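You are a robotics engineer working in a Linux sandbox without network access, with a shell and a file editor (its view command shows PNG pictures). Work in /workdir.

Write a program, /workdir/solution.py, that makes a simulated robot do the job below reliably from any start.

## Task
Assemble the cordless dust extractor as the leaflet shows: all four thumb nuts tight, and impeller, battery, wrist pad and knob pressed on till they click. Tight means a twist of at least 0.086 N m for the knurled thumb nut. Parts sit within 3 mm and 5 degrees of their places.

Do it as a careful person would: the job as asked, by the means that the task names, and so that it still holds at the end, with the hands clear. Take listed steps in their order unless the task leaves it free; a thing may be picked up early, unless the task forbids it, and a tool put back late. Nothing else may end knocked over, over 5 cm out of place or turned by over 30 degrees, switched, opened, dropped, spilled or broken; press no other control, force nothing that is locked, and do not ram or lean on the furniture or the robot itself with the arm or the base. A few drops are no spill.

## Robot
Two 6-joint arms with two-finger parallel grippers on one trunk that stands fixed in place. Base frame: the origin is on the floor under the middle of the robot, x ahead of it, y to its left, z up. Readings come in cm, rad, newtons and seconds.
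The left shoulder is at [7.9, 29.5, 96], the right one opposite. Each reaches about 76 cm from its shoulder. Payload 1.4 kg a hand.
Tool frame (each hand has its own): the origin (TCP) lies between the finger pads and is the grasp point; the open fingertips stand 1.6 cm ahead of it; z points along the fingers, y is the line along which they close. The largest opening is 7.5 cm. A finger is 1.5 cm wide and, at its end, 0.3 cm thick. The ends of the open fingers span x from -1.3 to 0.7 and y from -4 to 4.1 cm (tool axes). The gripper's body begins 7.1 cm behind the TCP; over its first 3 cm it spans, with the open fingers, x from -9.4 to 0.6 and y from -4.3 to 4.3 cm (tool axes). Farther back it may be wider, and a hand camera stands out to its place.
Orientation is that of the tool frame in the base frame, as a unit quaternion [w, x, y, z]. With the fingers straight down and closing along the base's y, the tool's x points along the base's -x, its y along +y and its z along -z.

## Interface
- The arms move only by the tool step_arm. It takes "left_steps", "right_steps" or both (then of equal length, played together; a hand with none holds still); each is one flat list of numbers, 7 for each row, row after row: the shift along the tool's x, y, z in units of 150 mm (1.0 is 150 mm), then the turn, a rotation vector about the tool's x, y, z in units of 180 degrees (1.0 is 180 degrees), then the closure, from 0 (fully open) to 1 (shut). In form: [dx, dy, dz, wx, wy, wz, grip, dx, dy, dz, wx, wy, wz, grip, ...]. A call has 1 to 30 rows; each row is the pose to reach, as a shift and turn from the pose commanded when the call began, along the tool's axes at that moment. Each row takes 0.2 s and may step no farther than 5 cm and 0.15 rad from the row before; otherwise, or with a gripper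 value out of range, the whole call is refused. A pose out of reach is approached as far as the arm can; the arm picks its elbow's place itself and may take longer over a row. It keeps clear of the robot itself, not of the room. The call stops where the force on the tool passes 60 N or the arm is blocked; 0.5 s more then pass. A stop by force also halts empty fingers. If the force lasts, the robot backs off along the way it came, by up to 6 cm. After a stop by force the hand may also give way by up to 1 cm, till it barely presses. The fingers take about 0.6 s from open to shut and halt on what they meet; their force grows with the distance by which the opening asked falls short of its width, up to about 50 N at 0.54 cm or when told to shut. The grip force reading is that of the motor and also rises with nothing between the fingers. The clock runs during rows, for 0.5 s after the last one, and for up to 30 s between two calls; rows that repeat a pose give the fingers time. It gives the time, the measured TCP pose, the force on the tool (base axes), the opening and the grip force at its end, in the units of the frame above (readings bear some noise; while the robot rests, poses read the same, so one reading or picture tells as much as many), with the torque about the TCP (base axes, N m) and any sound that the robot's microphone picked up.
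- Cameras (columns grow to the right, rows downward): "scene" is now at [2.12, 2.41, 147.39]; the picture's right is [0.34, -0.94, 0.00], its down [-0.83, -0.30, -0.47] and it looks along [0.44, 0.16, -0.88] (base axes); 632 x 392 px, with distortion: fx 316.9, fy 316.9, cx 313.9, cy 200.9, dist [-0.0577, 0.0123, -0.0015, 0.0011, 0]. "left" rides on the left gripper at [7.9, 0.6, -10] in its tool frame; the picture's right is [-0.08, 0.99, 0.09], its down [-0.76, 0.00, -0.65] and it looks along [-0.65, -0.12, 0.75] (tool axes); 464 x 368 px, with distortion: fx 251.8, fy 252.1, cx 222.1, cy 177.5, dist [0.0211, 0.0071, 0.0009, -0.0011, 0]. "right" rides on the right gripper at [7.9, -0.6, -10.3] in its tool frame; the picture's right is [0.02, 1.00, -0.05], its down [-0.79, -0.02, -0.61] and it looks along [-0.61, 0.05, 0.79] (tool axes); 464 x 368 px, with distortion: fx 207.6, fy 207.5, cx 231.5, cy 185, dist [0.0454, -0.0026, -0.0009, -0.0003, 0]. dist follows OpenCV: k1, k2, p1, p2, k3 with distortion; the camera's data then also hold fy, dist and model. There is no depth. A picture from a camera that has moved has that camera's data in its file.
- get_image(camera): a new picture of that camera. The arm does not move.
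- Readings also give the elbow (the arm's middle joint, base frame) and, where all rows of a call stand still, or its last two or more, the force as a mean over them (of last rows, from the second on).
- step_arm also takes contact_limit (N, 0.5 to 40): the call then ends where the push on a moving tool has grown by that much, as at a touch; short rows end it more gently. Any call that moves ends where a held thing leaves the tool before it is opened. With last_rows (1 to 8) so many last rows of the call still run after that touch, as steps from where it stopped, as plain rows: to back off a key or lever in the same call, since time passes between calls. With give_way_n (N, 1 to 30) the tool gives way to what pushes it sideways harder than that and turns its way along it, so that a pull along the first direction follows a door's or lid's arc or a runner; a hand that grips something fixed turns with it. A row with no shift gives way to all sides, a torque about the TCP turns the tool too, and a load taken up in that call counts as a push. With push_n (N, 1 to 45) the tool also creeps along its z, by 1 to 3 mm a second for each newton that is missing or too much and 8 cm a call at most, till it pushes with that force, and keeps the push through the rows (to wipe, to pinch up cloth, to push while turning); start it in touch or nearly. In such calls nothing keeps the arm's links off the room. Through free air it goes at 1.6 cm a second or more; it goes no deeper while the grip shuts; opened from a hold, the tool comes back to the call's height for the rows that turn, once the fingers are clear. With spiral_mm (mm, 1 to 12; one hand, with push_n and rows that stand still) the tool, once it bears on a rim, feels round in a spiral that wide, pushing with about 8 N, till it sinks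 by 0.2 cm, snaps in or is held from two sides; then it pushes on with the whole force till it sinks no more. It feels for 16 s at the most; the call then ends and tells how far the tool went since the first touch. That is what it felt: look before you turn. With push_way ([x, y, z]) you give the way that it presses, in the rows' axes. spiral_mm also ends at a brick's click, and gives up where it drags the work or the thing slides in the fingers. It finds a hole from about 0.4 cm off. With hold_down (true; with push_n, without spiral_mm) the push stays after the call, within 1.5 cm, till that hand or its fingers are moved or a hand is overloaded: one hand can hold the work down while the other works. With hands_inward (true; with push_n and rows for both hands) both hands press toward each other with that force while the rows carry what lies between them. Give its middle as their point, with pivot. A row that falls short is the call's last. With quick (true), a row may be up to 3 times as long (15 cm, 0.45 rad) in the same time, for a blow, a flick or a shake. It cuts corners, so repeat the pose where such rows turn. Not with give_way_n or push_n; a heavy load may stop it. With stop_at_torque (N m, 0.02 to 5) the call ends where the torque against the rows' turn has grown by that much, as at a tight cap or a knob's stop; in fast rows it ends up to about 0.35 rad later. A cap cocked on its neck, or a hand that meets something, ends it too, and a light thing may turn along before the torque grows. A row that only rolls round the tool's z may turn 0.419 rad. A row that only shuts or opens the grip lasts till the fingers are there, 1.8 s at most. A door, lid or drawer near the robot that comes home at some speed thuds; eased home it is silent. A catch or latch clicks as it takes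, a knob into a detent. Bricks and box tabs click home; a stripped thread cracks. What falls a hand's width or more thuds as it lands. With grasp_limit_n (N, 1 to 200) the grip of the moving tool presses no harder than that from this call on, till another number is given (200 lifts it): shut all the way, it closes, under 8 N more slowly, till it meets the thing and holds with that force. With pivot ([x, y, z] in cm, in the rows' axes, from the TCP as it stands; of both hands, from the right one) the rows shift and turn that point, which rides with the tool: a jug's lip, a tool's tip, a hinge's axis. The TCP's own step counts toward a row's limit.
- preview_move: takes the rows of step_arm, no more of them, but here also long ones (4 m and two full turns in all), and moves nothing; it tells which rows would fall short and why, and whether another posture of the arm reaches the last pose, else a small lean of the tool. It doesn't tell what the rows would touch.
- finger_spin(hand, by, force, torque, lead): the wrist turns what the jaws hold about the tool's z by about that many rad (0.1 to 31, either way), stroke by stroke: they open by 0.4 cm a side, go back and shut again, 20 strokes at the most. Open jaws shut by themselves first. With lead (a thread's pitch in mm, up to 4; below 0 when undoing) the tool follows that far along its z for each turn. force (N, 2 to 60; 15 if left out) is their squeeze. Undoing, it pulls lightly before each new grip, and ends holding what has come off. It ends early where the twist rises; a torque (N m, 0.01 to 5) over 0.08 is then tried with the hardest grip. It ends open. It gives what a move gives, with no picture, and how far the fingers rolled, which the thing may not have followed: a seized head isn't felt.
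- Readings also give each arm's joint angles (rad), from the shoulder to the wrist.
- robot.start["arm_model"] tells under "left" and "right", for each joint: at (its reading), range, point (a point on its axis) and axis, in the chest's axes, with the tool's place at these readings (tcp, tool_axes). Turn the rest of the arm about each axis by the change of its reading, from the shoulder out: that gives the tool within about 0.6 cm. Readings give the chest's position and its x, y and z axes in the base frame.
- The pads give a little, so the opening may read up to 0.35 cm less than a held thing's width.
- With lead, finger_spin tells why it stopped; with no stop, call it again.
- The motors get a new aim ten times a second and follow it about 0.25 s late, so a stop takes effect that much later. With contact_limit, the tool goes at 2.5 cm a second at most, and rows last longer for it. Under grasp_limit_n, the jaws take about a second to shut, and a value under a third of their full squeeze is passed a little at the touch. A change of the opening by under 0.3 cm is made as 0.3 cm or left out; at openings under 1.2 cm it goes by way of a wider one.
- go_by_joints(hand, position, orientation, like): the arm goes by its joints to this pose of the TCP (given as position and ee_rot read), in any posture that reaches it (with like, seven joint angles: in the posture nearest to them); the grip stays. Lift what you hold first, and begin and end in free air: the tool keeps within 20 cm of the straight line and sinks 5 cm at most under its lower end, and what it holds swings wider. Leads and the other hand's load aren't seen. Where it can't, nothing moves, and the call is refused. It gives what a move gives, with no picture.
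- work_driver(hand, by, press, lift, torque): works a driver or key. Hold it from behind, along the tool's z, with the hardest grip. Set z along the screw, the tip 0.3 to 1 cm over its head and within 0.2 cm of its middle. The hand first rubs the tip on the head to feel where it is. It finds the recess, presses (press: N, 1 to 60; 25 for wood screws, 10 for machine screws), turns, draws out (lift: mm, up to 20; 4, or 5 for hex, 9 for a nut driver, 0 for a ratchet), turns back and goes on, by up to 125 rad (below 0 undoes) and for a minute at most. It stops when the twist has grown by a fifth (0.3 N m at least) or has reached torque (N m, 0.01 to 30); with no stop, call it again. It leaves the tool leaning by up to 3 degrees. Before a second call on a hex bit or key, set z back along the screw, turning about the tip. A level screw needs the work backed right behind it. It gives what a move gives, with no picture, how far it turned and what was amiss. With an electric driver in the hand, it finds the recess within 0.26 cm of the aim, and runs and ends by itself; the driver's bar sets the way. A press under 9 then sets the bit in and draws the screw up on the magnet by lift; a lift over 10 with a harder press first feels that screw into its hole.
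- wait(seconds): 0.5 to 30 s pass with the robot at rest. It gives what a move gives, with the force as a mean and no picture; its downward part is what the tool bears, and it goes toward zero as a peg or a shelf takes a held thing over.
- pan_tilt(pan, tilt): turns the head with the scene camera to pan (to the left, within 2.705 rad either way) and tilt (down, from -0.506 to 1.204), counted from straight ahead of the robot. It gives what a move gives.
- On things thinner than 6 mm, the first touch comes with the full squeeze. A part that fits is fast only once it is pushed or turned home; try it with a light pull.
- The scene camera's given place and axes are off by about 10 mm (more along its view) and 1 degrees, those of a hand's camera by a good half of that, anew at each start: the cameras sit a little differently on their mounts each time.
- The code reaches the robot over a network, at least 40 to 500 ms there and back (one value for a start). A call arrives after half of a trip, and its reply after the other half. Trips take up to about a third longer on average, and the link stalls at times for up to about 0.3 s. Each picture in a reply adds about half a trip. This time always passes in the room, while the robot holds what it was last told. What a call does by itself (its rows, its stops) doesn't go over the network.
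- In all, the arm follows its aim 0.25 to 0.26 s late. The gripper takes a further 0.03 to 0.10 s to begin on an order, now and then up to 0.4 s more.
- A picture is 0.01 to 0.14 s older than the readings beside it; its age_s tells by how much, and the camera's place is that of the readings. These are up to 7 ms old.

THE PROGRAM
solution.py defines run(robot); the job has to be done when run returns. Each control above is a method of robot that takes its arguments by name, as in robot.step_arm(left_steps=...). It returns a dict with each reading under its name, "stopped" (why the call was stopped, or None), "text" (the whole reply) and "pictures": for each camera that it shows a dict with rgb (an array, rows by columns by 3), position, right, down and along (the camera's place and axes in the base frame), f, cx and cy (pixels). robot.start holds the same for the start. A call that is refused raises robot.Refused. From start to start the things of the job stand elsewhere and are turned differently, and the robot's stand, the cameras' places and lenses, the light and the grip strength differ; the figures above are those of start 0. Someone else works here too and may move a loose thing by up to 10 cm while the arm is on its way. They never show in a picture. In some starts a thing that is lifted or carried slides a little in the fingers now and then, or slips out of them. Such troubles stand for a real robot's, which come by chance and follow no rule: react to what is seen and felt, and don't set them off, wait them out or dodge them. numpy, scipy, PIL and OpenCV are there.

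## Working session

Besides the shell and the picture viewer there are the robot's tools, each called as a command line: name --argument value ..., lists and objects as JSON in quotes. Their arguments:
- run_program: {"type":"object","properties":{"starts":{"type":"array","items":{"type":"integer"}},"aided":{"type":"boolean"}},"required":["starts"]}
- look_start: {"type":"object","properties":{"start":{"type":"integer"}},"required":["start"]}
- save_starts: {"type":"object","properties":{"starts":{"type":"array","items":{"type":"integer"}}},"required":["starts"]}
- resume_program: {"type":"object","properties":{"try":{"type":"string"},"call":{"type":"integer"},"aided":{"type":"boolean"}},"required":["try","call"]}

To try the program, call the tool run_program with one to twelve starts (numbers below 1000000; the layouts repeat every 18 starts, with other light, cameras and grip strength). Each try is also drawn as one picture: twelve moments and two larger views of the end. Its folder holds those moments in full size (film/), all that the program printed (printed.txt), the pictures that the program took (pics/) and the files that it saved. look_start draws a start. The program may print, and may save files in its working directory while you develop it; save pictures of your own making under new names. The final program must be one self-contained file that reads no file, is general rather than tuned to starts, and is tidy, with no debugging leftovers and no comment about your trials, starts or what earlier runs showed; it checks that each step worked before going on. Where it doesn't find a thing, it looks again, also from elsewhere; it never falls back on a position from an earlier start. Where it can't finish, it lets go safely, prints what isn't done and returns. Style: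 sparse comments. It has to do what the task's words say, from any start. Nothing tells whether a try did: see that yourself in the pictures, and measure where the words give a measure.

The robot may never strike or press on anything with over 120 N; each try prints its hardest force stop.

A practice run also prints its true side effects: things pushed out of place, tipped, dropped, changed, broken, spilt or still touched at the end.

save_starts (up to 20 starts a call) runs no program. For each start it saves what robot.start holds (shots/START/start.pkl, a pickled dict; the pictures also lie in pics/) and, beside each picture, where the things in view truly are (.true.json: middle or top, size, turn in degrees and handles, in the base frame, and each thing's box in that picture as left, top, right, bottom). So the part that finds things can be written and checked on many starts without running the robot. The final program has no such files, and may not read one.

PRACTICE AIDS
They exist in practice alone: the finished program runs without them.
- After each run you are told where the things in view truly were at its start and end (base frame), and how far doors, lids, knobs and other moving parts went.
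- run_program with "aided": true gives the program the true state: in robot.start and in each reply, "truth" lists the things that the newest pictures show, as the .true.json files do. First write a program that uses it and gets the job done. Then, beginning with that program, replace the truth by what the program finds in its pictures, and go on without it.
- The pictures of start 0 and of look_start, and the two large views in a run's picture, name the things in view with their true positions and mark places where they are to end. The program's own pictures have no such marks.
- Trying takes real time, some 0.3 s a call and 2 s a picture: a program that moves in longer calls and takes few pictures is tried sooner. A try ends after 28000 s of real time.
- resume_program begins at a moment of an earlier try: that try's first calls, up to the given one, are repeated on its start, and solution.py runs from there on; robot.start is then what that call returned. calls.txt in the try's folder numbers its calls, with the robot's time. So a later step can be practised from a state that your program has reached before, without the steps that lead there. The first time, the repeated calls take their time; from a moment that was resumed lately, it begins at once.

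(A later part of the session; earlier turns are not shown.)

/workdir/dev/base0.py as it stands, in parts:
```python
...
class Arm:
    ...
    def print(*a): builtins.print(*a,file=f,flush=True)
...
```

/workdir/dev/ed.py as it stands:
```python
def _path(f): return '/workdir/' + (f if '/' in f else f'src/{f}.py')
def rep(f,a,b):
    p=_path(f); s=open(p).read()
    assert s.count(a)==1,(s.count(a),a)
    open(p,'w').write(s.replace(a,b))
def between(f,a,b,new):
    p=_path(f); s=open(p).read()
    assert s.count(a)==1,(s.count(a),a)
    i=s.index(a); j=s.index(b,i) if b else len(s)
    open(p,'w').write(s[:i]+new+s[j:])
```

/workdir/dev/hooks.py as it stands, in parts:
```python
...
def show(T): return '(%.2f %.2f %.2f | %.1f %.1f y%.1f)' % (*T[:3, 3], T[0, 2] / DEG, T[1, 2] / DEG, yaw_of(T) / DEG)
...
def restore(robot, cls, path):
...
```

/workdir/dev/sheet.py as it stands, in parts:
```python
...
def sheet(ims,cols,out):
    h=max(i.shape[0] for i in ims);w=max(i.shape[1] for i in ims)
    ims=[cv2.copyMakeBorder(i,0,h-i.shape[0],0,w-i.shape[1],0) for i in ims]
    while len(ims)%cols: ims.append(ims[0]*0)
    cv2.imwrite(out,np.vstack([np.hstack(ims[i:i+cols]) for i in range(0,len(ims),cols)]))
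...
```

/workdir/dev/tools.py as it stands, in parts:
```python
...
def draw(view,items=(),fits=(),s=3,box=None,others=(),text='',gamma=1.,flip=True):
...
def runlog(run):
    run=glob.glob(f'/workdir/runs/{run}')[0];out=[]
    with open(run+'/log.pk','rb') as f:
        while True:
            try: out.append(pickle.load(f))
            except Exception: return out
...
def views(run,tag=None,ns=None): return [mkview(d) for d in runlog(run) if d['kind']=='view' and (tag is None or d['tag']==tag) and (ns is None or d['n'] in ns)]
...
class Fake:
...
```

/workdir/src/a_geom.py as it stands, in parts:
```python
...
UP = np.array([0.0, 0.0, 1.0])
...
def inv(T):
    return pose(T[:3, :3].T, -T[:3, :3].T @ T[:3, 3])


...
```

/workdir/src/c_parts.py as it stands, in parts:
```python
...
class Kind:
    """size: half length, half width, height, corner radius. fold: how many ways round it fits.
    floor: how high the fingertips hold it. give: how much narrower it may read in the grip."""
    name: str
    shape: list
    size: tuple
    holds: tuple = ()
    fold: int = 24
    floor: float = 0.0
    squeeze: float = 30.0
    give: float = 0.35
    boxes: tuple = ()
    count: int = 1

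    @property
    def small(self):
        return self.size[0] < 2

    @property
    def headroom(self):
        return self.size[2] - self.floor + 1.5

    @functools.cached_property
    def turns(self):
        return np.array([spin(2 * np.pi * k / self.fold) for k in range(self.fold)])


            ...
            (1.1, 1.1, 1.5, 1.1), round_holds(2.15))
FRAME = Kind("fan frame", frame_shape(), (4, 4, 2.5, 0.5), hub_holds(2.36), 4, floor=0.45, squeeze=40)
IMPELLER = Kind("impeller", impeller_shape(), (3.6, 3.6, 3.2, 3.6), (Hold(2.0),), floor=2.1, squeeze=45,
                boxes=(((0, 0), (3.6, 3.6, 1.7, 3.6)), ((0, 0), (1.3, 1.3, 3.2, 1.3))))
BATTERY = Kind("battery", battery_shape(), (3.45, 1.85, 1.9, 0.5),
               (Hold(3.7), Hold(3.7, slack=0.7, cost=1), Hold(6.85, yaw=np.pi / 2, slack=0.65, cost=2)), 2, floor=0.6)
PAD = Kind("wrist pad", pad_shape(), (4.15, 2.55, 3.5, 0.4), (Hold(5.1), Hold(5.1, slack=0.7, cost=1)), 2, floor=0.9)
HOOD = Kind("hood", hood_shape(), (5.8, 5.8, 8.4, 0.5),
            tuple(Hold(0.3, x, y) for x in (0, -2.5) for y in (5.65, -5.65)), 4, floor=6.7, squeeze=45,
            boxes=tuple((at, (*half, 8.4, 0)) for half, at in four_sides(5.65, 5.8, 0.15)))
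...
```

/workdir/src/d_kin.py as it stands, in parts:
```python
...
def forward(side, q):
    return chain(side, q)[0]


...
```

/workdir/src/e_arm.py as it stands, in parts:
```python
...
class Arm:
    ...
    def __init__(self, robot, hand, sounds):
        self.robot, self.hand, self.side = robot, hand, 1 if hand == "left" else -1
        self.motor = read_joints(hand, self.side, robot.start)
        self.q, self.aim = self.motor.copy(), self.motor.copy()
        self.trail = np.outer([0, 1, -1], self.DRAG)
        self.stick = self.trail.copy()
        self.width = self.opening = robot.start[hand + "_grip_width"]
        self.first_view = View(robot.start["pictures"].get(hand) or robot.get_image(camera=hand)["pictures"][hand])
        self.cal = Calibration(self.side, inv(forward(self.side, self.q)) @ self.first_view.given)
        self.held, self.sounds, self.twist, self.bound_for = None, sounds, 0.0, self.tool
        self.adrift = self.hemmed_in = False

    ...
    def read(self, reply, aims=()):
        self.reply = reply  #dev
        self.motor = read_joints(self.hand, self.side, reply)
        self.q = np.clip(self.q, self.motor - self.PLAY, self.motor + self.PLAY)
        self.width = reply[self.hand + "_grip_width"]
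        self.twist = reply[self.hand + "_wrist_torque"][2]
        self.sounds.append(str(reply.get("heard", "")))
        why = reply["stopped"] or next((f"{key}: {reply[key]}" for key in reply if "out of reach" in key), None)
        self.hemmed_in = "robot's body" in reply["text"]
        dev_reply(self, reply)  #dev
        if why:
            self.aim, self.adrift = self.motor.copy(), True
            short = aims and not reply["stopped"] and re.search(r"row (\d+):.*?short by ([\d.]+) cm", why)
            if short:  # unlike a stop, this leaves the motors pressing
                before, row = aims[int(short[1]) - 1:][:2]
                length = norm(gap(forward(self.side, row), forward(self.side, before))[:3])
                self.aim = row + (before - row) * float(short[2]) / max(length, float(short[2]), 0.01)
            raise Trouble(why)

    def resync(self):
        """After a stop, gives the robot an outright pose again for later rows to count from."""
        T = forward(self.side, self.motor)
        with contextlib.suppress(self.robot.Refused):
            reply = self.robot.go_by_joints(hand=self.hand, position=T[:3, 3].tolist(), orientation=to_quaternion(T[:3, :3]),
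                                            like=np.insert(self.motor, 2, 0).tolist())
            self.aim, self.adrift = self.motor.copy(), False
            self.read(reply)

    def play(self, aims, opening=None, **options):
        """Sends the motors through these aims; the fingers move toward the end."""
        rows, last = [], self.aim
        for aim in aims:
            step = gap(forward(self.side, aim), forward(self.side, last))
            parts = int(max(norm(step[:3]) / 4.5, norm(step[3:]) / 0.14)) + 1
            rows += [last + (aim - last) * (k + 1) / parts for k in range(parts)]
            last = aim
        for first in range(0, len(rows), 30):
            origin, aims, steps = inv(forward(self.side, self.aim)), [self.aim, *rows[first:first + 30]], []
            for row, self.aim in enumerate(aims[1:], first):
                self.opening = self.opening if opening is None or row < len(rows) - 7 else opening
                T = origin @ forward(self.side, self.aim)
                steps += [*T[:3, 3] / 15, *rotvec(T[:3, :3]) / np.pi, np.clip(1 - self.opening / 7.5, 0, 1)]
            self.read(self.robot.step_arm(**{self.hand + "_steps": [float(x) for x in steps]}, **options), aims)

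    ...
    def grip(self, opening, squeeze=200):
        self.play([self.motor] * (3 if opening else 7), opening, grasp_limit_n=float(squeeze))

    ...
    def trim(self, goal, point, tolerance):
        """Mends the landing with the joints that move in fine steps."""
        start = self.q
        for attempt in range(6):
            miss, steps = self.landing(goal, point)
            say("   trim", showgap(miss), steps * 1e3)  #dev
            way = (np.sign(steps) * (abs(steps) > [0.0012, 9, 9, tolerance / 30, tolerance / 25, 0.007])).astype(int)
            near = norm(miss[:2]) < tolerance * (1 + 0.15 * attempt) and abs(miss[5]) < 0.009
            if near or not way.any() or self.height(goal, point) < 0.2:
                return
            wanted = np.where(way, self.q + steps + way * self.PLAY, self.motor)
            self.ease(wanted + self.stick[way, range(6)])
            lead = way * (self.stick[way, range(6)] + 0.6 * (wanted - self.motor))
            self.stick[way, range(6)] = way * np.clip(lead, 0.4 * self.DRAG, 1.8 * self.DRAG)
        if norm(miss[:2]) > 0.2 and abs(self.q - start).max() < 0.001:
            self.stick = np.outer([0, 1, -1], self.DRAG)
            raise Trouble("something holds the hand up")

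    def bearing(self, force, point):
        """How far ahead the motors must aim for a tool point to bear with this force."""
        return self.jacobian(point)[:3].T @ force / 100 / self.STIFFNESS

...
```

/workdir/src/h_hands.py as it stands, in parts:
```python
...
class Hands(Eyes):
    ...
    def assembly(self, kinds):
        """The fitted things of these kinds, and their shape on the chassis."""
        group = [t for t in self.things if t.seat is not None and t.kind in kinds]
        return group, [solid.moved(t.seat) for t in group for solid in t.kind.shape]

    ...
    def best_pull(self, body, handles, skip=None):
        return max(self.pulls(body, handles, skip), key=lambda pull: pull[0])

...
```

```bash
cd /workdir; dev/rp 035_start111 2818 2873; W=170 dev/lg 035_start111 2818 2873 'trim'
```

```text
2818.5 a-m 7 13 7 -34 16 14 F 1 -1 1 w 0.28 60.2 (38.89 4.10 91.99 | 22.5 1.8 y10.8) 
2821.0 a-m -9 7 6 -47 -17 12 F -1 -1 0 w 0.28 60.0 (39.16 3.80 88.58 | 22.6 0.3 y2.3) 
2822.6 a-m -9 6 13 -41 -1 -5 F 0 0 -1 w 0.28 60.2 (39.58 3.54 86.90 | 23.3 -0.3 y-0.4) 
2828.1 a-m 0 -52 -32 -8 -1 0 F 0 -1 -6 w 0.28 59.7 (38.91 4.07 87.73 | 21.5 1.2 y7.9) 
2829.9 a-m 8 -41 11 -47 15 15 F 5 -3 -2 w 0.28 59.9 (39.39 3.70 86.98 | 23.6 -0.3 y-0.8) 
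2831.5 a-m 0 -48 -34 -33 -16 15 F -1 1 -6 w 0.28 60.2 (39.38 3.63 86.99 | 23.5 -0.5 y-1.6) 
2833.4 a-m 0 -1 1 -24 -3 1 F 1 -2 -2 w 0.28 59.7 (39.39 3.62 87.01 | 23.5 -0.5 y-1.7) 
2835.2 a-m -1 -1 1 -31 -1 0 F 0 0 -1 w 0.28 59.4 (39.43 3.62 87.02 | 23.6 -0.4 y-1.5) 
2837.0 a-m 0 0 0 -37 0 0 F -2 1 -1 w 0.28 60.1 (39.43 3.62 87.02 | 23.6 -0.4 y-1.5) 
2838.8 a-m 0 1 -1 -41 2 0 F 1 -1 -1 w 0.28 60.1 (39.41 3.63 87.01 | 23.6 -0.4 y-1.4) 
2840.6 a-m 0 0 0 -42 0 0 F 0 -1 -2 w 0.28 59.8 (39.41 3.63 87.01 | 23.6 -0.4 y-1.4) 
2842.3 a-m 0 0 0 -42 0 0 F 1 0 -2 w 0.28 60.0 (39.41 3.63 87.01 | 23.6 -0.4 y-1.4) 
2846.0 a-m 1 -51 -32 -12 0 -1 F 1 -1 -6 w 0.28 60.0 (38.74 4.17 87.81 | 21.7 1.1 y6.8) 
2847.8 a-m -9 -41 8 -50 -17 -7 F 4 -4 -2 w 0.28 60.3 (39.28 3.70 87.00 | 23.5 -0.8 y-2.9) 
2849.3 a-m -8 -49 -34 -16 1 20 F 0 1 -7 w 0.28 59.9 (39.21 3.80 87.12 | 23.2 -0.5 y-1.6) 
2851.2 a-m -2 -2 0 -45 0 1 F 1 -1 -2 w 0.28 60.1 (39.34 3.69 87.15 | 23.5 -0.7 y-2.8) 
2853.1 a-m 0 0 0 -42 0 0 F 0 0 -1 w 0.28 59.8 (39.41 3.63 87.17 | 23.6 -0.9 y-3.3) 
2855.0 a-m 0 0 0 -42 0 0 F 1 -1 -1 w 0.28 60.1 (39.41 3.63 87.17 | 23.6 -0.9 y-3.3) 
2856.8 a-m 0 0 0 -42 0 0 F 0 -1 0 w 0.28 59.5 (39.41 3.63 87.17 | 23.6 -0.9 y-3.3) 
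2858.5 a-m 0 0 0 -42 0 0 F 1 -1 -2 w 0.28 60.2 (39.41 3.63 87.17 | 23.6 -0.9 y-3.3) 
2860.3 a-m 0 0 0 -42 0 0 F 1 0 -1 w 0.28 60.2 (39.41 3.63 87.17 | 23.6 -0.9 y-3.3) 
2863.7 a-m 0 0 0 -41 0 0 F 1 0 -1 w 0.28 60.2 (39.41 3.63 87.17 | 23.6 -0.9 y-3.3) 
2865.5 a-m 0 0 0 -41 0 0 F 1 0 0 w 0.28 59.5 (39.41 3.63 87.17 | 23.6 -0.9 y-3.3) 
2867.3 a-m 0 0 0 -41 0 0 F 2 -1 -1 w 0.28 60.2 (39.41 3.63 87.17 | 23.6 -0.9 y-3.3) 
2869.1 a-m 0 0 0 -41 0 0 F 0 -1 0 w 0.28 60.0 (39.41 3.63 87.17 | 23.6 -0.9 y-3.3) 
2870.9 a-m 0 0 0 -41 0 0 F 1 -2 0 w 0.28 59.8 (39.41 3.63 87.17 | 23.6 -0.9 y-3.3) 
2872.6 a-m 0 0 0 -41 0 0 F 0 -1 -1 w 0.28 59.4 (39.41 3.63 87.17 | 23.6 -0.9 y-3.3) 
2822.6 trim [2.4 -1.8 0 | -0.5 -0.4 0.4] [-0.25 4.15 -0. -8.64 0.18 6.79]
2831.5 trim [2.6 -2.0 0 | -0.1 -0.3 0.0] [ 0.15 6.6 -0. -11.09 0.6 0.67]
2833.4 trim [2.5 -1.9 0 | -0.1 -0.3 0.0] [ 0.15 6.93 -0. -10.54 0.61 0.67]
2835.2 trim [2.1 -2.0 0 | -0.2 -0.2 0.0] [ 0.2 7. -0. -9.64 -0.51 0.62]
2837.0 trim [2.1 -2.0 0 | -0.2 -0.2 0.0] [ 0.2 7.04 -0. -9.58 -0.5 0.62]
2838.8 trim [2.2 -2.1 0 | -0.2 -0.2 0.0] [ 0.2 6.71 -0. -10.13 -0.52 0.62]
2840.6 trim [2.2 -2.1 0 | -0.2 -0.2 0.0] [ 0.2 6.71 -0. -10.13 -0.52 0.62]
2849.3 trim [5.3 -4.3 0 | -0.6 -0.6 0.2] [ -0.07 9.52 -0. -22.06 -0.25 4.54]
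2851.2 trim [3.7 -3.0 0 | -0.4 -0.4 0.2] [ -0.1 9.92 -0. -15.12 -0.18 4.52]
2853.1 trim [2.9 -2.3 0 | -0.3 -0.2 0.2] [ -0.11 10.1 -0. -11.63 -0.15 4.52]
2855.0 trim [2.9 -2.3 0 | -0.3 -0.2 0.2] [ -0.11 10.1 -0. -11.63 -0.15 4.52]
2856.8 trim [2.9 -2.3 0 | -0.3 -0.2 0.2] [ -0.11 10.1 -0. -11.63 -0.15 4.52]
2858.5 trim [2.9 -2.3 0 | -0.3 -0.2 0.2] [ -0.11 10.1 -0. -11.63 -0.15 4.52]
2860.3 trim [2.8 -2.1 0 | -0.3 0 0.3] [ -0.74 8.69 -0. -10.62 -0.81 5.81]
2863.7 trim [2.8 -2.1 0 | -0.3 0 0.3] [ -0.74 8.69 -0. -10.62 -0.81 5.81]
2865.5 trim [2.8 -2.1 0 | -0.3 0 0.3] [ -0.74 8.69 -0. -10.62 -0.81 5.81]
2867.3 trim [2.8 -2.1 0 | -0.3 0 0.3] [ -0.74 8.69 -0. -10.62 -0.81 5.81]
2869.1 trim [2.8 -2.1 0 | -0.3 0 0.3] [ -0.74 8.69 -0. -10.62 -0.81 5.81]
2870.9 trim [2.8 -2.1 0 | -0.3 0 0.3] [ -0.74 8.69 -0. -10.62 -0.81 5.81]
```

```bash
cd /workdir; python3 - <<'E'
exec(open('/workdir/dev/tools.py').read())
import collections
rows=[]
for run in ('035_start111','035_start110','035_start123','033_start86','033_start78','033_start85','033_start88','033_start81','033_start72','033_start82'):
    L=[d for d in runlog(run) if d['kind']=='reply']; last={}; S=collections.defaultdict(list)
    for d in L:
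        h=d['hand']; p=last.get(h); last[h]=d
        if p is None: continue
        dm=d['motor']-p['motor']; lag=d['aim']-d['motor']; held=d['r'][h+'_grasp_force']>8 and d['tag'].startswith('put')
        if d['tag']=='tighten' or abs(lag[1])>.06: continue
        k=d['tag'][4:8] if held else 'none'
        if abs(dm[3])>.003 and dm[3]*lag[3]>0 or abs(dm[3])>.003 and abs(dm[1])<.002: S[h,k,dm[3]>0].append(lag[3]*1e3)
    for h in ('left','right'):
        print(run[-3:],h[0],*[k+' '+'/'.join('%d'%np.median(S[h,k,s]) if S[h,k,s] else '?' for s in (False,True)) for k in ('none','thum','fan ','impe','batt','wris','hood','filt','gril') if S[h,k,True]+S[h,k,False]])
E
```

```text
111 l none -14/12 fan  -22/12 batt -16/10 hood -35/3
111 r none -18/16 thum -17/15 impe -17/13 batt -18/12 wris -14/13
110 l none -14/12 fan  -22/5 impe -14/10 hood -29/1
110 r none -19/12 thum -16/20 batt -12/12 wris -14/14 filt -14/16 gril -31/26
123 l none -16/14 thum -17/15 fan  -9/10 impe -15/15 batt -14/4 hood -19/?
123 r none -18/15 thum -16/12 wris -19/? filt -24/18 gril -29/84
t86 l none -19/17 fan  -21/13 impe -17/9 batt -21/? hood -27/?
t86 r none -13/16 thum -15/14 wris -18/10 filt -15/11 gril -14/35
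t78 l none -16/13 thum -15/13 fan  -16/11 impe -14/11 batt -20/6 hood -26/?
t78 r none -17/16 thum -17/16 wris -14/16 filt -17/17 gril -22/13
t85 l none -15/13 thum -14/14 fan  -10/18 impe -19/? batt -23/? hood -21/? filt -18/19
t85 r none -15/13 thum -17/18 wris -10/? gril -19/44
t88 l none -18/13 fan  -17/? impe -11/? batt -22/11 wris -17/14 hood -26/?
t88 r none -17/14 thum -15/17 filt -18/? gril -18/43
t81 l none -14/11 thum -14/16 fan  -16/9 impe -14/7
t81 r none -12/14 thum -12/16
t72 l none -16/13 fan  -19/7 impe -17/? batt -14/12 hood -28/?
t72 r none -19/15 thum -20/20 wris -26/? filt -9/14 gril -27/38
t82 l none -16/14 thum -14/23 fan  -11/6 impe -20/7 batt -16/3 hood -23/9
t82 r none -13/12 thum -15/14 wris -18/15 filt -13/16 gril -24/84
```

```bash
cd /workdir; python3 - <<'E'
exec(open('/workdir/dev/ed.py').read())
rep('e_arm','''        self.q, self.aim = self.motor.copy(), self.motor.copy()
''','''        self.q, self.aim, self.load = self.motor.copy(), self.motor.copy(), 0.0
''')
rep('e_arm','self.aim, self.adrift = self.motor.copy(), True','self.aim, self.adrift = self.motor - self.load, True')
rep('e_arm','self.aim, self.adrift = self.motor.copy(), False','self.aim, self.adrift = self.motor - self.load, False')
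rep('e_arm','''"""Sends the motors through these aims; the fingers move toward the end."""''','''"""Sends the motors through these aims, plus what it takes to bear the load; the fingers move toward the end."""''')
rep('e_arm','''            origin, aims, steps = inv(forward(self.side, self.aim)), [self.aim, *rows[first:first + 30]], []
''','''            origin, aims, steps = inv(forward(self.side, self.aim + self.load)), [self.aim, *rows[first:first + 30]], []
            self.load = self.bearing(self.held.kind.weight * UP, self.held.grip[:3, 3]) if self.held else 0.0
''')
rep('e_arm','T = origin @ forward(self.side, self.aim)','T = origin @ forward(self.side, self.aim + self.load)')
rep('e_arm','np.clip(lead, 0.4 * self.DRAG, 1.8 * self.DRAG)','np.clip(lead, 0.3 * self.DRAG, 2.2 * self.DRAG)')
rep('c_parts','''    count: int = 1
''','''    count: int = 1
    weight: float = 0.0
''')
rep('c_parts','4, floor=0.45, squeeze=40)','4, floor=0.45, squeeze=40, weight=0.35)')
rep('c_parts','slack=0.65, cost=2)), 2, floor=0.6)','slack=0.65, cost=2)), 2, floor=0.6, weight=0.4)')
rep('c_parts','4, floor=6.7, squeeze=45,','4, floor=6.7, squeeze=45, weight=0.8,')
E
W=170 dev/lg 035_start119 1222 1300 'PICK|held|base|line_up|PEEK|TROUBLE|gripped|dipped|PECK|travel|GAUGE|started|PULL|!!|stock chas'; dev/tr 035_start119 chassis 1222 1400 .25; dev/rp 035_start119 1268 1290
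```

```text
1222.9 PICK nut left (36.61 -16.03 76.43 | 0 0.0 y0.0) pitch 25.0 0.0
1222.9 travel right (25.91 -47.94 97.65 | 4.7 -3.2 y-34.4) short 0 ends 1.02 12.66
1231.4 travel left (36.36 -15.60 80.93 | 12.1 -21.0 y-60.0) short 0 ends 11.89 1.67
1238.2 line_up [6.4 -7.3 0 | -2.3 -1.8 -0.2] height 3.22 elbow 1.06
1240.6 line_up [1.1 -0.1 0 | 0 -0.1 0.2] height 0.85 elbow 1.09
1242.9 dipped [-0.7 -0.4 0.9 | -0.1 0 -0.2]
1245.0 gripped 1.65 17.1 [0.2 -0.3 0.4 | -0.1 0 -0.0]
1246.6 travel left (46.10 3.58 85.93 | 18.9 -15.4 y-38.9) short 0 ends 1.69 1.94
1251.0 held 140 nut 0.94 89 [0.9 0.1 -0.4 | 0 0 0.0]
1251.0 base 140 0.69 255 [-3.8 -3.0 -0.1 | 0 -0.1 0.1]
1251.0 line_up [3.4 0 0 | -1.3 -2.1 0.2] height 1.87 elbow 1.48
1257.2 held 141 nut 0.89 84 [0.0 -0.1 0 | 0 0.0 -0.0]
1257.2 base 141 0.74 252 [1.2 1.9 0.2 | 0.1 0 -0.2]
1257.2 line_up [0.8 1.4 0 | 0.3 0.3 -0.3] height 0.5 elbow 1.54
1260.0 held 142 nut 0.94 89 [0.0 0.1 0 | 0 0.0 -0.0]
1260.0 base 142 0.73 251 [0.5 0.2 0.1 | 0.1 0 0.0]
1260.0 line_up [0.5 0.9 0 | 0.1 0.5 0.2] height 0.49 elbow 1.54
1262.8 held 143 nut 0.83 71 [-2.6 -0.4 1.2 | 0 0.0 -0.0]
1262.8 base 143 0.67 222 [1.7 0.6 -0.5 | 0.1 -0.1 -0.5]
1262.8 GAUGE [-0.1 1.0 -1.5 | 0.1 0.1 0.2] [-2.2 -0.7 0 | 0.1 0.1 0.2] TRUE(0.0 0.3 -2.3 y46 t0) [-0.64 -0.64 -0.43]
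1265.1 held 144 nut 0.81 76 [0.3 0 -0.1 | 0 0 0.0]
1265.1 base 144 0.68 236 [0.2 -0.2 0.1 | 0.1 -0.1 0.0]
1265.1 line_up [1.1 -2.4 0 | -0.1 0.1 -0.2] height 0 elbow 1.54
1271.2 held 145 nut 0.85 82 [0.5 0.2 -0.2 | 0 0 0.0]
1271.2 base 145 0.62 245 [-4.9 1.3 1.4 | 0.1 -0.3 2.8]
1271.2 line_up [2.0 -3.2 0 | -1.1 -1.5 2.6] height 0.05 elbow 1.54
1277.8 held 146 nut 0.81 79 [0.5 -0.1 -0.2 | 0 0 0.0]
1277.8 base 146 0.55 203 [-3.3 2.3 2.0 | 0 -0.3 2.0]
1277.8 TROUBLE the chassis is not where it was
1282.4 travel left (25.91 47.94 97.65 | 4.7 3.2 y34.4) short 0 ends 3.26 12.03
1285.4 !! left stopped in row 9 (left hand): the held thing left the tool; the commanded pose is now the measured one {}
1285.4 TROUBLE stopped in row 9 (left hand): the held thing left the tool; the commanded pose is now the measured one
1289.1 travel left (25.91 47.94 97.65 | 4.7 3.2 y34.4) short 0 ends 7.07 12.03
1291.8 stock chassis 0.05 44 [-1.9 2.5 0 | 0 0 -0.6]
1294.9 travel left (38.46 30.80 88.43 | 20.3 7.6 y83.2) short 0 ends 12.09 3.54
1298.5 travel left (41.30 27.40 88.43 | 6.9 7.2 y46.0) short 0 ends 3.28 3.19
1238 138 left pick thumb nut [40.0, -1.0, 78.8] y -84.0 t 0
1271 145 left put thumb nut [39.7, -0.7, 78.8] y -81.0 t 0
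1278 146 left put thumb nut [39.3, -0.5, 78.9] y -79.0 t 1
1292 147 scene put thumb nut [43.2, 19.0, 79.0] y -47.0 t 2
1269.5 a-m 6 -24 10 -85 -22 -14 F 4 -2 1 w 1.67 18.3 (45.23 4.29 84.05 | 17.4 -14.2 y-38.6) 
1271.2 a-m 4 -36 -39 -60 -18 1 F -3 3 -7 w 1.67 17.8 (45.38 4.06 84.24 | 17.7 -14.6 y-39.1) 
1273.9 a-m -1 -56 -43 4 -7 1 F 0 1 -9 w 1.67 18.1 (44.51 4.74 84.46 | 15.5 -12.8 y-39.2) 
1275.8 a-m 10 -25 6 -97 9 15 F 3 -1 1 w 1.67 18.1 (44.50 4.91 84.08 | 18.1 -13.0 y-34.6) 
1277.8 a-m 7 -38 -41 -60 -19 11 F -2 2 -7 w 1.67 17.8 (44.79 4.49 84.39 | 18.7 -13.6 y-35.3) 
1280.7 a-m 2 -1 -3 0 -2 2 F 1 0 -3 w 1.67 17.9 (44.73 4.53 84.32 | 18.6 -13.6 y-35.4) 
1282.4 a-m -7 -75 -43 -8 -6 -7 F 0 -1 -10 w 1.77 21.5 (43.74 5.35 87.23 | 15.2 -11.0 y-34.8) 
1285.4 a-m -726 -333 198 277 4 -42 F 0 1 0 w 0.0 13.3 (43.95 30.65 93.59 | 14.9 0.4 y8.0) 
1286.6 a-m 0 0 0 0 0 0 F 0 0 0 w 0.0 13.0 (43.95 30.65 93.59 | 14.9 0.4 y8.0) 
1288.1 a-m 0 0 0 0 -2 0 F 0 1 0 w 0.8 0.0 (43.95 30.68 93.59 | 14.9 0.5 y8.7) 
1289.1 a-m 0 0 0 0 0 0 F 0 0 -1 w 0.8 0.1 (43.95 30.68 93.59 | 14.9 0.5 y8.7) 
```

```bash
cd /workdir; W=150 dev/lg 035_start110 925 1065 'TIGHTEN|TWIST|stroke|base|TROUBLE'; dev/tr 035_start110 chassis 100 1250 .35 | cut -c1-70 | tr '\n' ';'; grep -h TIGHTEN runs/03[35]*/out.txt | awk '{print $3,$4,$5}' | sort | uniq -c | sort -k3n | tr '\n' ';' | sed 's/  */ /g'
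```

```text
 925.5 base 107 0.84 205 [0.2 -0.3 -0.3 | 0.1 0.1 -0.1]
 927.7 base 108 0.71 187 [-0.3 -0.2 -0.7 | 0 0.1 -0.3]
 930.4 base 109 0.71 196 [0.7 0.5 1.2 | 0 0 0.0]
 937.6 base 110 0.85 199 [-0.6 -0.4 0.2 | 0.1 0.2 0.2]
 941.5 base 111 0.72 196 [0.7 -0.5 -0.9 | -0.1 0.1 -0.2]
 948.1 base 114 1.0 47 [-1.8 0.2 -0.3 | 0 0 -0.1]
 948.1 TIGHTEN right 35.0 1.4
 953.4 base 115 0.77 336 [2.3 0.3 2.1 | -0.1 0 0.2]
 972.2 base 116 0.77 340 [0.8 0.8 0.1 | -0.1 -0.1 -0.1]
 972.2 TWIST 0.2 [0.16, 0.19, 0.24, 0.22, 0.17] TRUE(0.4 0.3 0 y-136 t0)
 978.4 stroke 0.42 0.72 1.78 [-12.9 -3.6 -8.2 | -4.4 2.6 4.4]
 989.1 stroke 0.64 0.07 1.68 [-1.5 2.4 -1.8 | -0.3 0.1 0.7]
 999.8 stroke 0.86 0.12 1.69 [-5.2 2.8 -2.5 | -0.4 1.0 0.8]
1004.8 base 117 0.31 144 [-0.3 2.7 3.8 | -0.1 -0.1 -4.7]
1004.8 TROUBLE the chassis is not where it was
1016.7 TIGHTEN left 35.0 1.3
1025.5 base 119 0.85 204 [-2.2 1.1 0.4 | 0 0.1 -0.1]
1033.3 stroke 1.07 0.1 1.72 [0.6 -1.1 1.7 | -0.8 0 0.0]
1044.0 stroke 1.28 0.09 1.74 [-1.2 -0.6 0.8 | -0.4 0.6 0.0]
1054.2 stroke 1.48 0.09 1.72 [-0.5 -1.2 1.0 | -0.6 0.4 0.1]
1059.0 base 120 0.3 78 [-1.3 -13.0 0 | 0.1 0 -5.3]
1059.0 TROUBLE the chassis is not where it was
102 15 left cal [52.1, 1.0, 78.3] y -45.0 t 0;192 21 right pick stud [51.2, 0.4, 78.3] y -48.0 t 0;197 23 right pick stud [50.8, 0.2, 78.3] y -50.0 t 0;1005 117 right tighten [50.7, 1.8, 78.3] y -62.0 t 0;1059 120 left tighten [50.8, -0.1, 78.3] y -49.0 t 0;1156 125 left tighten [51.2, -1.1, 78.3] y -41.0 t 0;1195 126 scene tighten [52.4, -2.9, 78.3] y -44.0 t 0; 6 right 10.0 2.4; 11 left 10.0 2.4; 4 left 15.0 2.4; 8 right 15.0 2.4; 1 right 20.0 1.8; 1 right 20.0 1.9; 1 right 20.0 2.1; 3 left 20.0 2.4; 4 right 20.0 2.4; 1 left 25.0 1.1; 1 left 25.0 1.7; 1 left 25.0 1.8; 1 left 25.0 2.0; 1 right 25.0 1.8; 1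 left 30.0 1.6; 1 left 30.0 1.7; 1 left 35.0 1.2; 1 right 35.0 1.2; 1 right 35.0 1.3; 1 right 35.0 1.4; 2 left 35.0 1.3;
```

```bash
cd /workdir; python3 - <<'E'
exec(open('/workdir/dev/tools.py').read())
V=[v for v in views('035_start110',ns=[115,116,117,118])]
ims=[draw(V[-1],s=2,box=(130,40,500,330),flip=False)]+[draw(V[0],s=1.3)]
sheet(ims,2,'/workdir/v/a.png')
H=restore(Fake(),Job,'035_start110/cp_s06')
for t in H.things:
    if t.seat is None: print(t.kind.name,show(t.T),H.best_pull(H.chassis,H.assembly([IMPELLER])[0],t)[::2])
print(show(H.board.T),show(H.chassis.T))
E
for f in runs/03[35]*/out.txt; do grep -H TIGHTEN $f | awk '$(NF-1)>22{print $1,$(NF-2),$(NF-1),$NF}'; done | sed 's/runs.//; s/.out.txt//' | tr '\n' ';'
```

```text
wrist pad (64.07 -18.39 74.61 | -0.1 -0.3 y-5.3) (np.float64(0.0951061917196597), array([-0.97,  0.26,  0.  ]))
hood (43.22 35.26 74.62 | 0.1 0.6 y32.1) (np.float64(0.0951061917196597), array([-0.97,  0.26,  0.  ]))
filter (69.32 -4.20 74.54 | 0.3 -0.3 y151.3) (np.float64(0.0951061917196597), array([-0.97,  0.26,  0.  ]))
grille (80.34 -15.84 74.55 | 0.4 0.1 y32.8) (np.float64(0.0951061917196597), array([-0.97,  0.26,  0.  ]))
battery (26.47 13.07 74.18 | -6.5 -4.5 y166.6) (np.float64(0.0951061917196597), array([-0.97,  0.26,  0.  ]))
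thumb nut (67.00 -29.58 74.57 | -0.0 0.0 y-0.3) (np.float64(0.0951061917196597), array([-0.97,  0.26,  0.  ]))
knob (38.18 5.54 74.58 | -0.0 0.1 y-0.0) (np.float64(0.0951061917196597), array([-0.97,  0.26,  0.  ]))
thumb nut (53.85 -21.66 73.67 | -0.1 -0.0 y-0.0) (np.float64(0.0951061917196597), array([-0.97,  0.26,  0.  ]))
thumb nut (61.44 -29.94 73.67 | 0.0 0.1 y-0.3) (np.float64(0.0951061917196597), array([-0.97,  0.26,  0.  ]))
thumb nut (71.70 -29.97 74.57 | 0.0 0.0 y-0.1) (np.float64(0.0951061917196597), array([-0.97,  0.26,  0.  ]))
(54.69 4.94 73.67 | 0.0 0.0 y37.4) (51.64 0.88 74.60 | -0.1 -0.1 y-51.8)
033_start72: right 25.0 1.8;033_start72:1055.5 left 25.0 2.0;033_start82:1047.4 left 30.0 1.6;033_start82:1167.2 left 30.0 1.7;033_start82:1191.4 left 25.0 1.1;033_start82:1430.8 left 25.0 1.8;035_start110: right 35.0 1.4;035_start110:1016.7 left 35.0 1.3;035_start110:1070.9 left 35.0 1.2;035_start110:1115.5 left 35.0 1.3;035_start110:1195.1 right 35.0 1.2;035_start110:1219.9 right 35.0 1.3;035_start110:1289.8 left 25.0 1.7;
```

View /workdir/v/a.png

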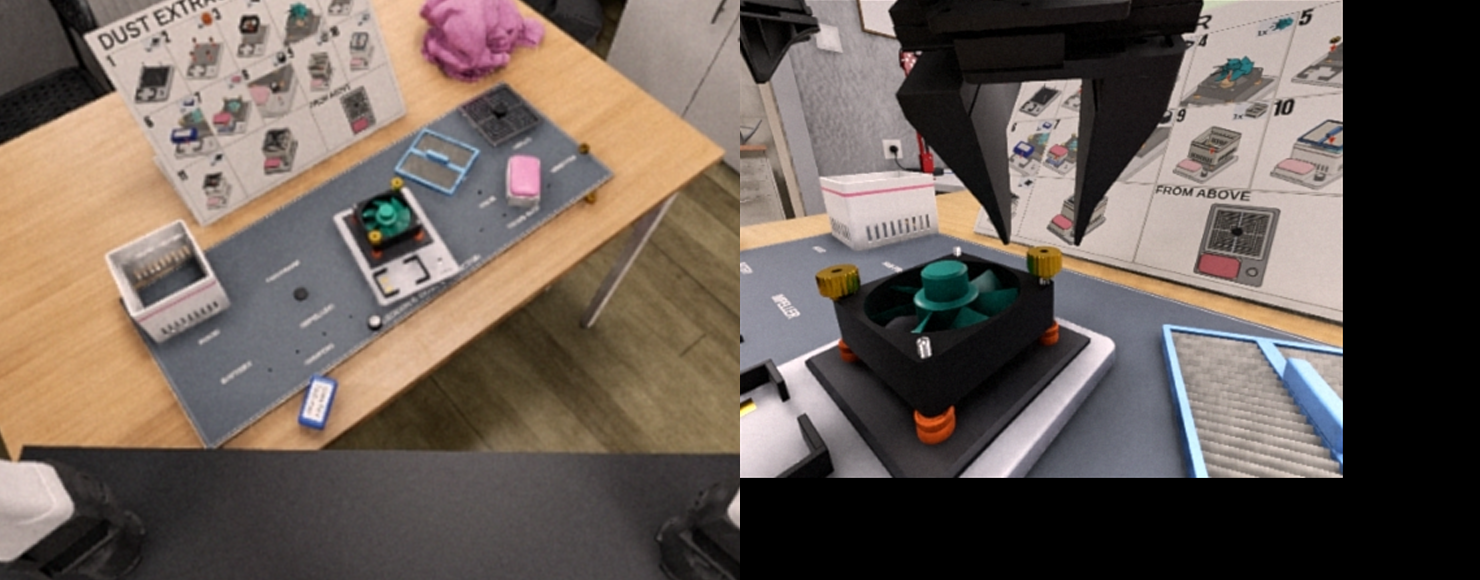

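```bash
cd /workdir; W=120 dev/lg 035_start110 1940 2045 'TIGHTEN|TWIST|stroke|base|TROUBLE'; dev/rp 035_start110 1964 1976; echo; W=120 dev/lg 035_start110 1070 1106 'TIGHTEN|TWIST|stroke|base|TROUBLE'; dev/rp 035_start110 1100 1106;  W=120 dev/lg 035_start110 1195 1210 'TIGHTEN|TWIST|stroke|base|TROUBLE'; dev/rp 035_start110 1204 1210
```

```text
1940.2 base 180 0.83 504 [0.4 0.3 0.4 | 0 -0.1 -0.0]
1947.3 stroke 6.01 0.07 1.71 [-2.1 0.8 -0.1 | -0.2 0.3 0.5]
1953.2 base 181 0.81 491 [-0.1 -0.1 0.2 | 0 0 -0.0]
1960.3 stroke 6.35 0.11 1.72 [-0.4 -0.6 -1.7 | -0.6 0.2 0.7]
1966.2 base 182 0.82 499 [0.9 0.4 0.8 | 0.1 -0.1 -0.0]
1974.1 TROUBLE stopped in row 19 (right hand): the held thing left the tool; the commanded pose is now the measured one
1985.3 TIGHTEN right 20.0 1.9
1992.8 base 184 0.78 516 [-5.5 -1.9 0.5 | -0.1 0.3 -0.2]
2001.1 TROUBLE stopped in row 14 (right hand): the held thing left the tool; the commanded pose is now the measured one
2011.4 TIGHTEN right 20.0 1.8
2018.7 base 186 0.9 559 [1.9 1.6 0.3 | -0.1 0.1 -0.3]
2027.2 stroke 6.63 0.17 1.74 [1.6 -0.5 -2.7 | -0.4 -0.1 0.8]
2032.9 base 187 0.9 547 [1.6 -0.3 0.5 | 0 -0.1 0.0]
2042.8 base 188 0.88 538 [-0.4 -0.1 0.6 | 0 0 -0.3]
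2042.8 TWIST 6.68 [0.19, 0.32, 0.32] TRUE(0.5 -0.2 -4.0 y92 t0)
1966.2 a-m -7 26 -18 20 -14 -18 F -11 -4 0 w 3.22 0.0 (55.38 -5.67 81.97 | 2.0 19.5 y84.0) 
1968.7 a-m -2 -3 -7 2 -2 6 F 8 3 3 w 1.72 12.9 (55.28 -5.73 81.71 | 1.7 19.4 y85.4) 
1974.1 a-m -9 30 2 -31 43 14 F -1 0 2 w 0.0 20.9 (53.45 -4.34 81.92 | 12.9 -11.4 y-48.1) 
1975.3 a-m 0 0 0 0 0 0 F -2 0 1 w 0.0 20.8 (53.45 -4.34 81.92 | 12.9 -11.4 y-48.1) 

1070.9 TIGHTEN left 35.0 1.2
1080.6 base 122 0.79 211 [-1.1 0.9 2.0 | 0.1 0 0.2]
1088.6 stroke 1.68 0.14 1.74 [0.2 0.6 -5.4 | -0.1 0.3 0.4]
1098.5 stroke 1.87 0.09 1.71 [-0.5 1.3 -0.9 | -0.1 0.3 0.6]
1105.2 TROUBLE the fingers missed a nut
1103.0 a-m 4 37 -41 -24 34 27 F -12 8 1 w 3.21 0.1 (56.78 2.40 81.71 | 30.3 4.2 y10.8) 
1105.2 a-m 0 5 -10 9 12 -3 F 0 0 0 w 0.0 6.2 (56.68 2.25 81.62 | 30.2 3.7 y9.0) 
1195.1 TIGHTEN right 35.0 1.2
1204.0 base 127 0.68 215 [-1.0 0 -0.1 | 0 0.0 0.1]
1209.0 TROUBLE the fingers missed a nut
1204.0 a-m 6 18 2 -10 -17 -13 F 0 1 1 w 3.21 0.0 (60.52 -0.43 84.21 | 15.8 29.7 y60.3) 
1206.9 a-m 0 -38 16 -15 -15 9 F 11 5 0 w 3.21 0.0 (59.80 -0.70 81.76 | 14.6 29.3 y64.0) 
1209.0 a-m -1 -1 -11 6 1 0 F 3 0 1 w 2.18 9.2 (59.69 -0.74 81.46 | 14.4 29.2 y64.6) 
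```

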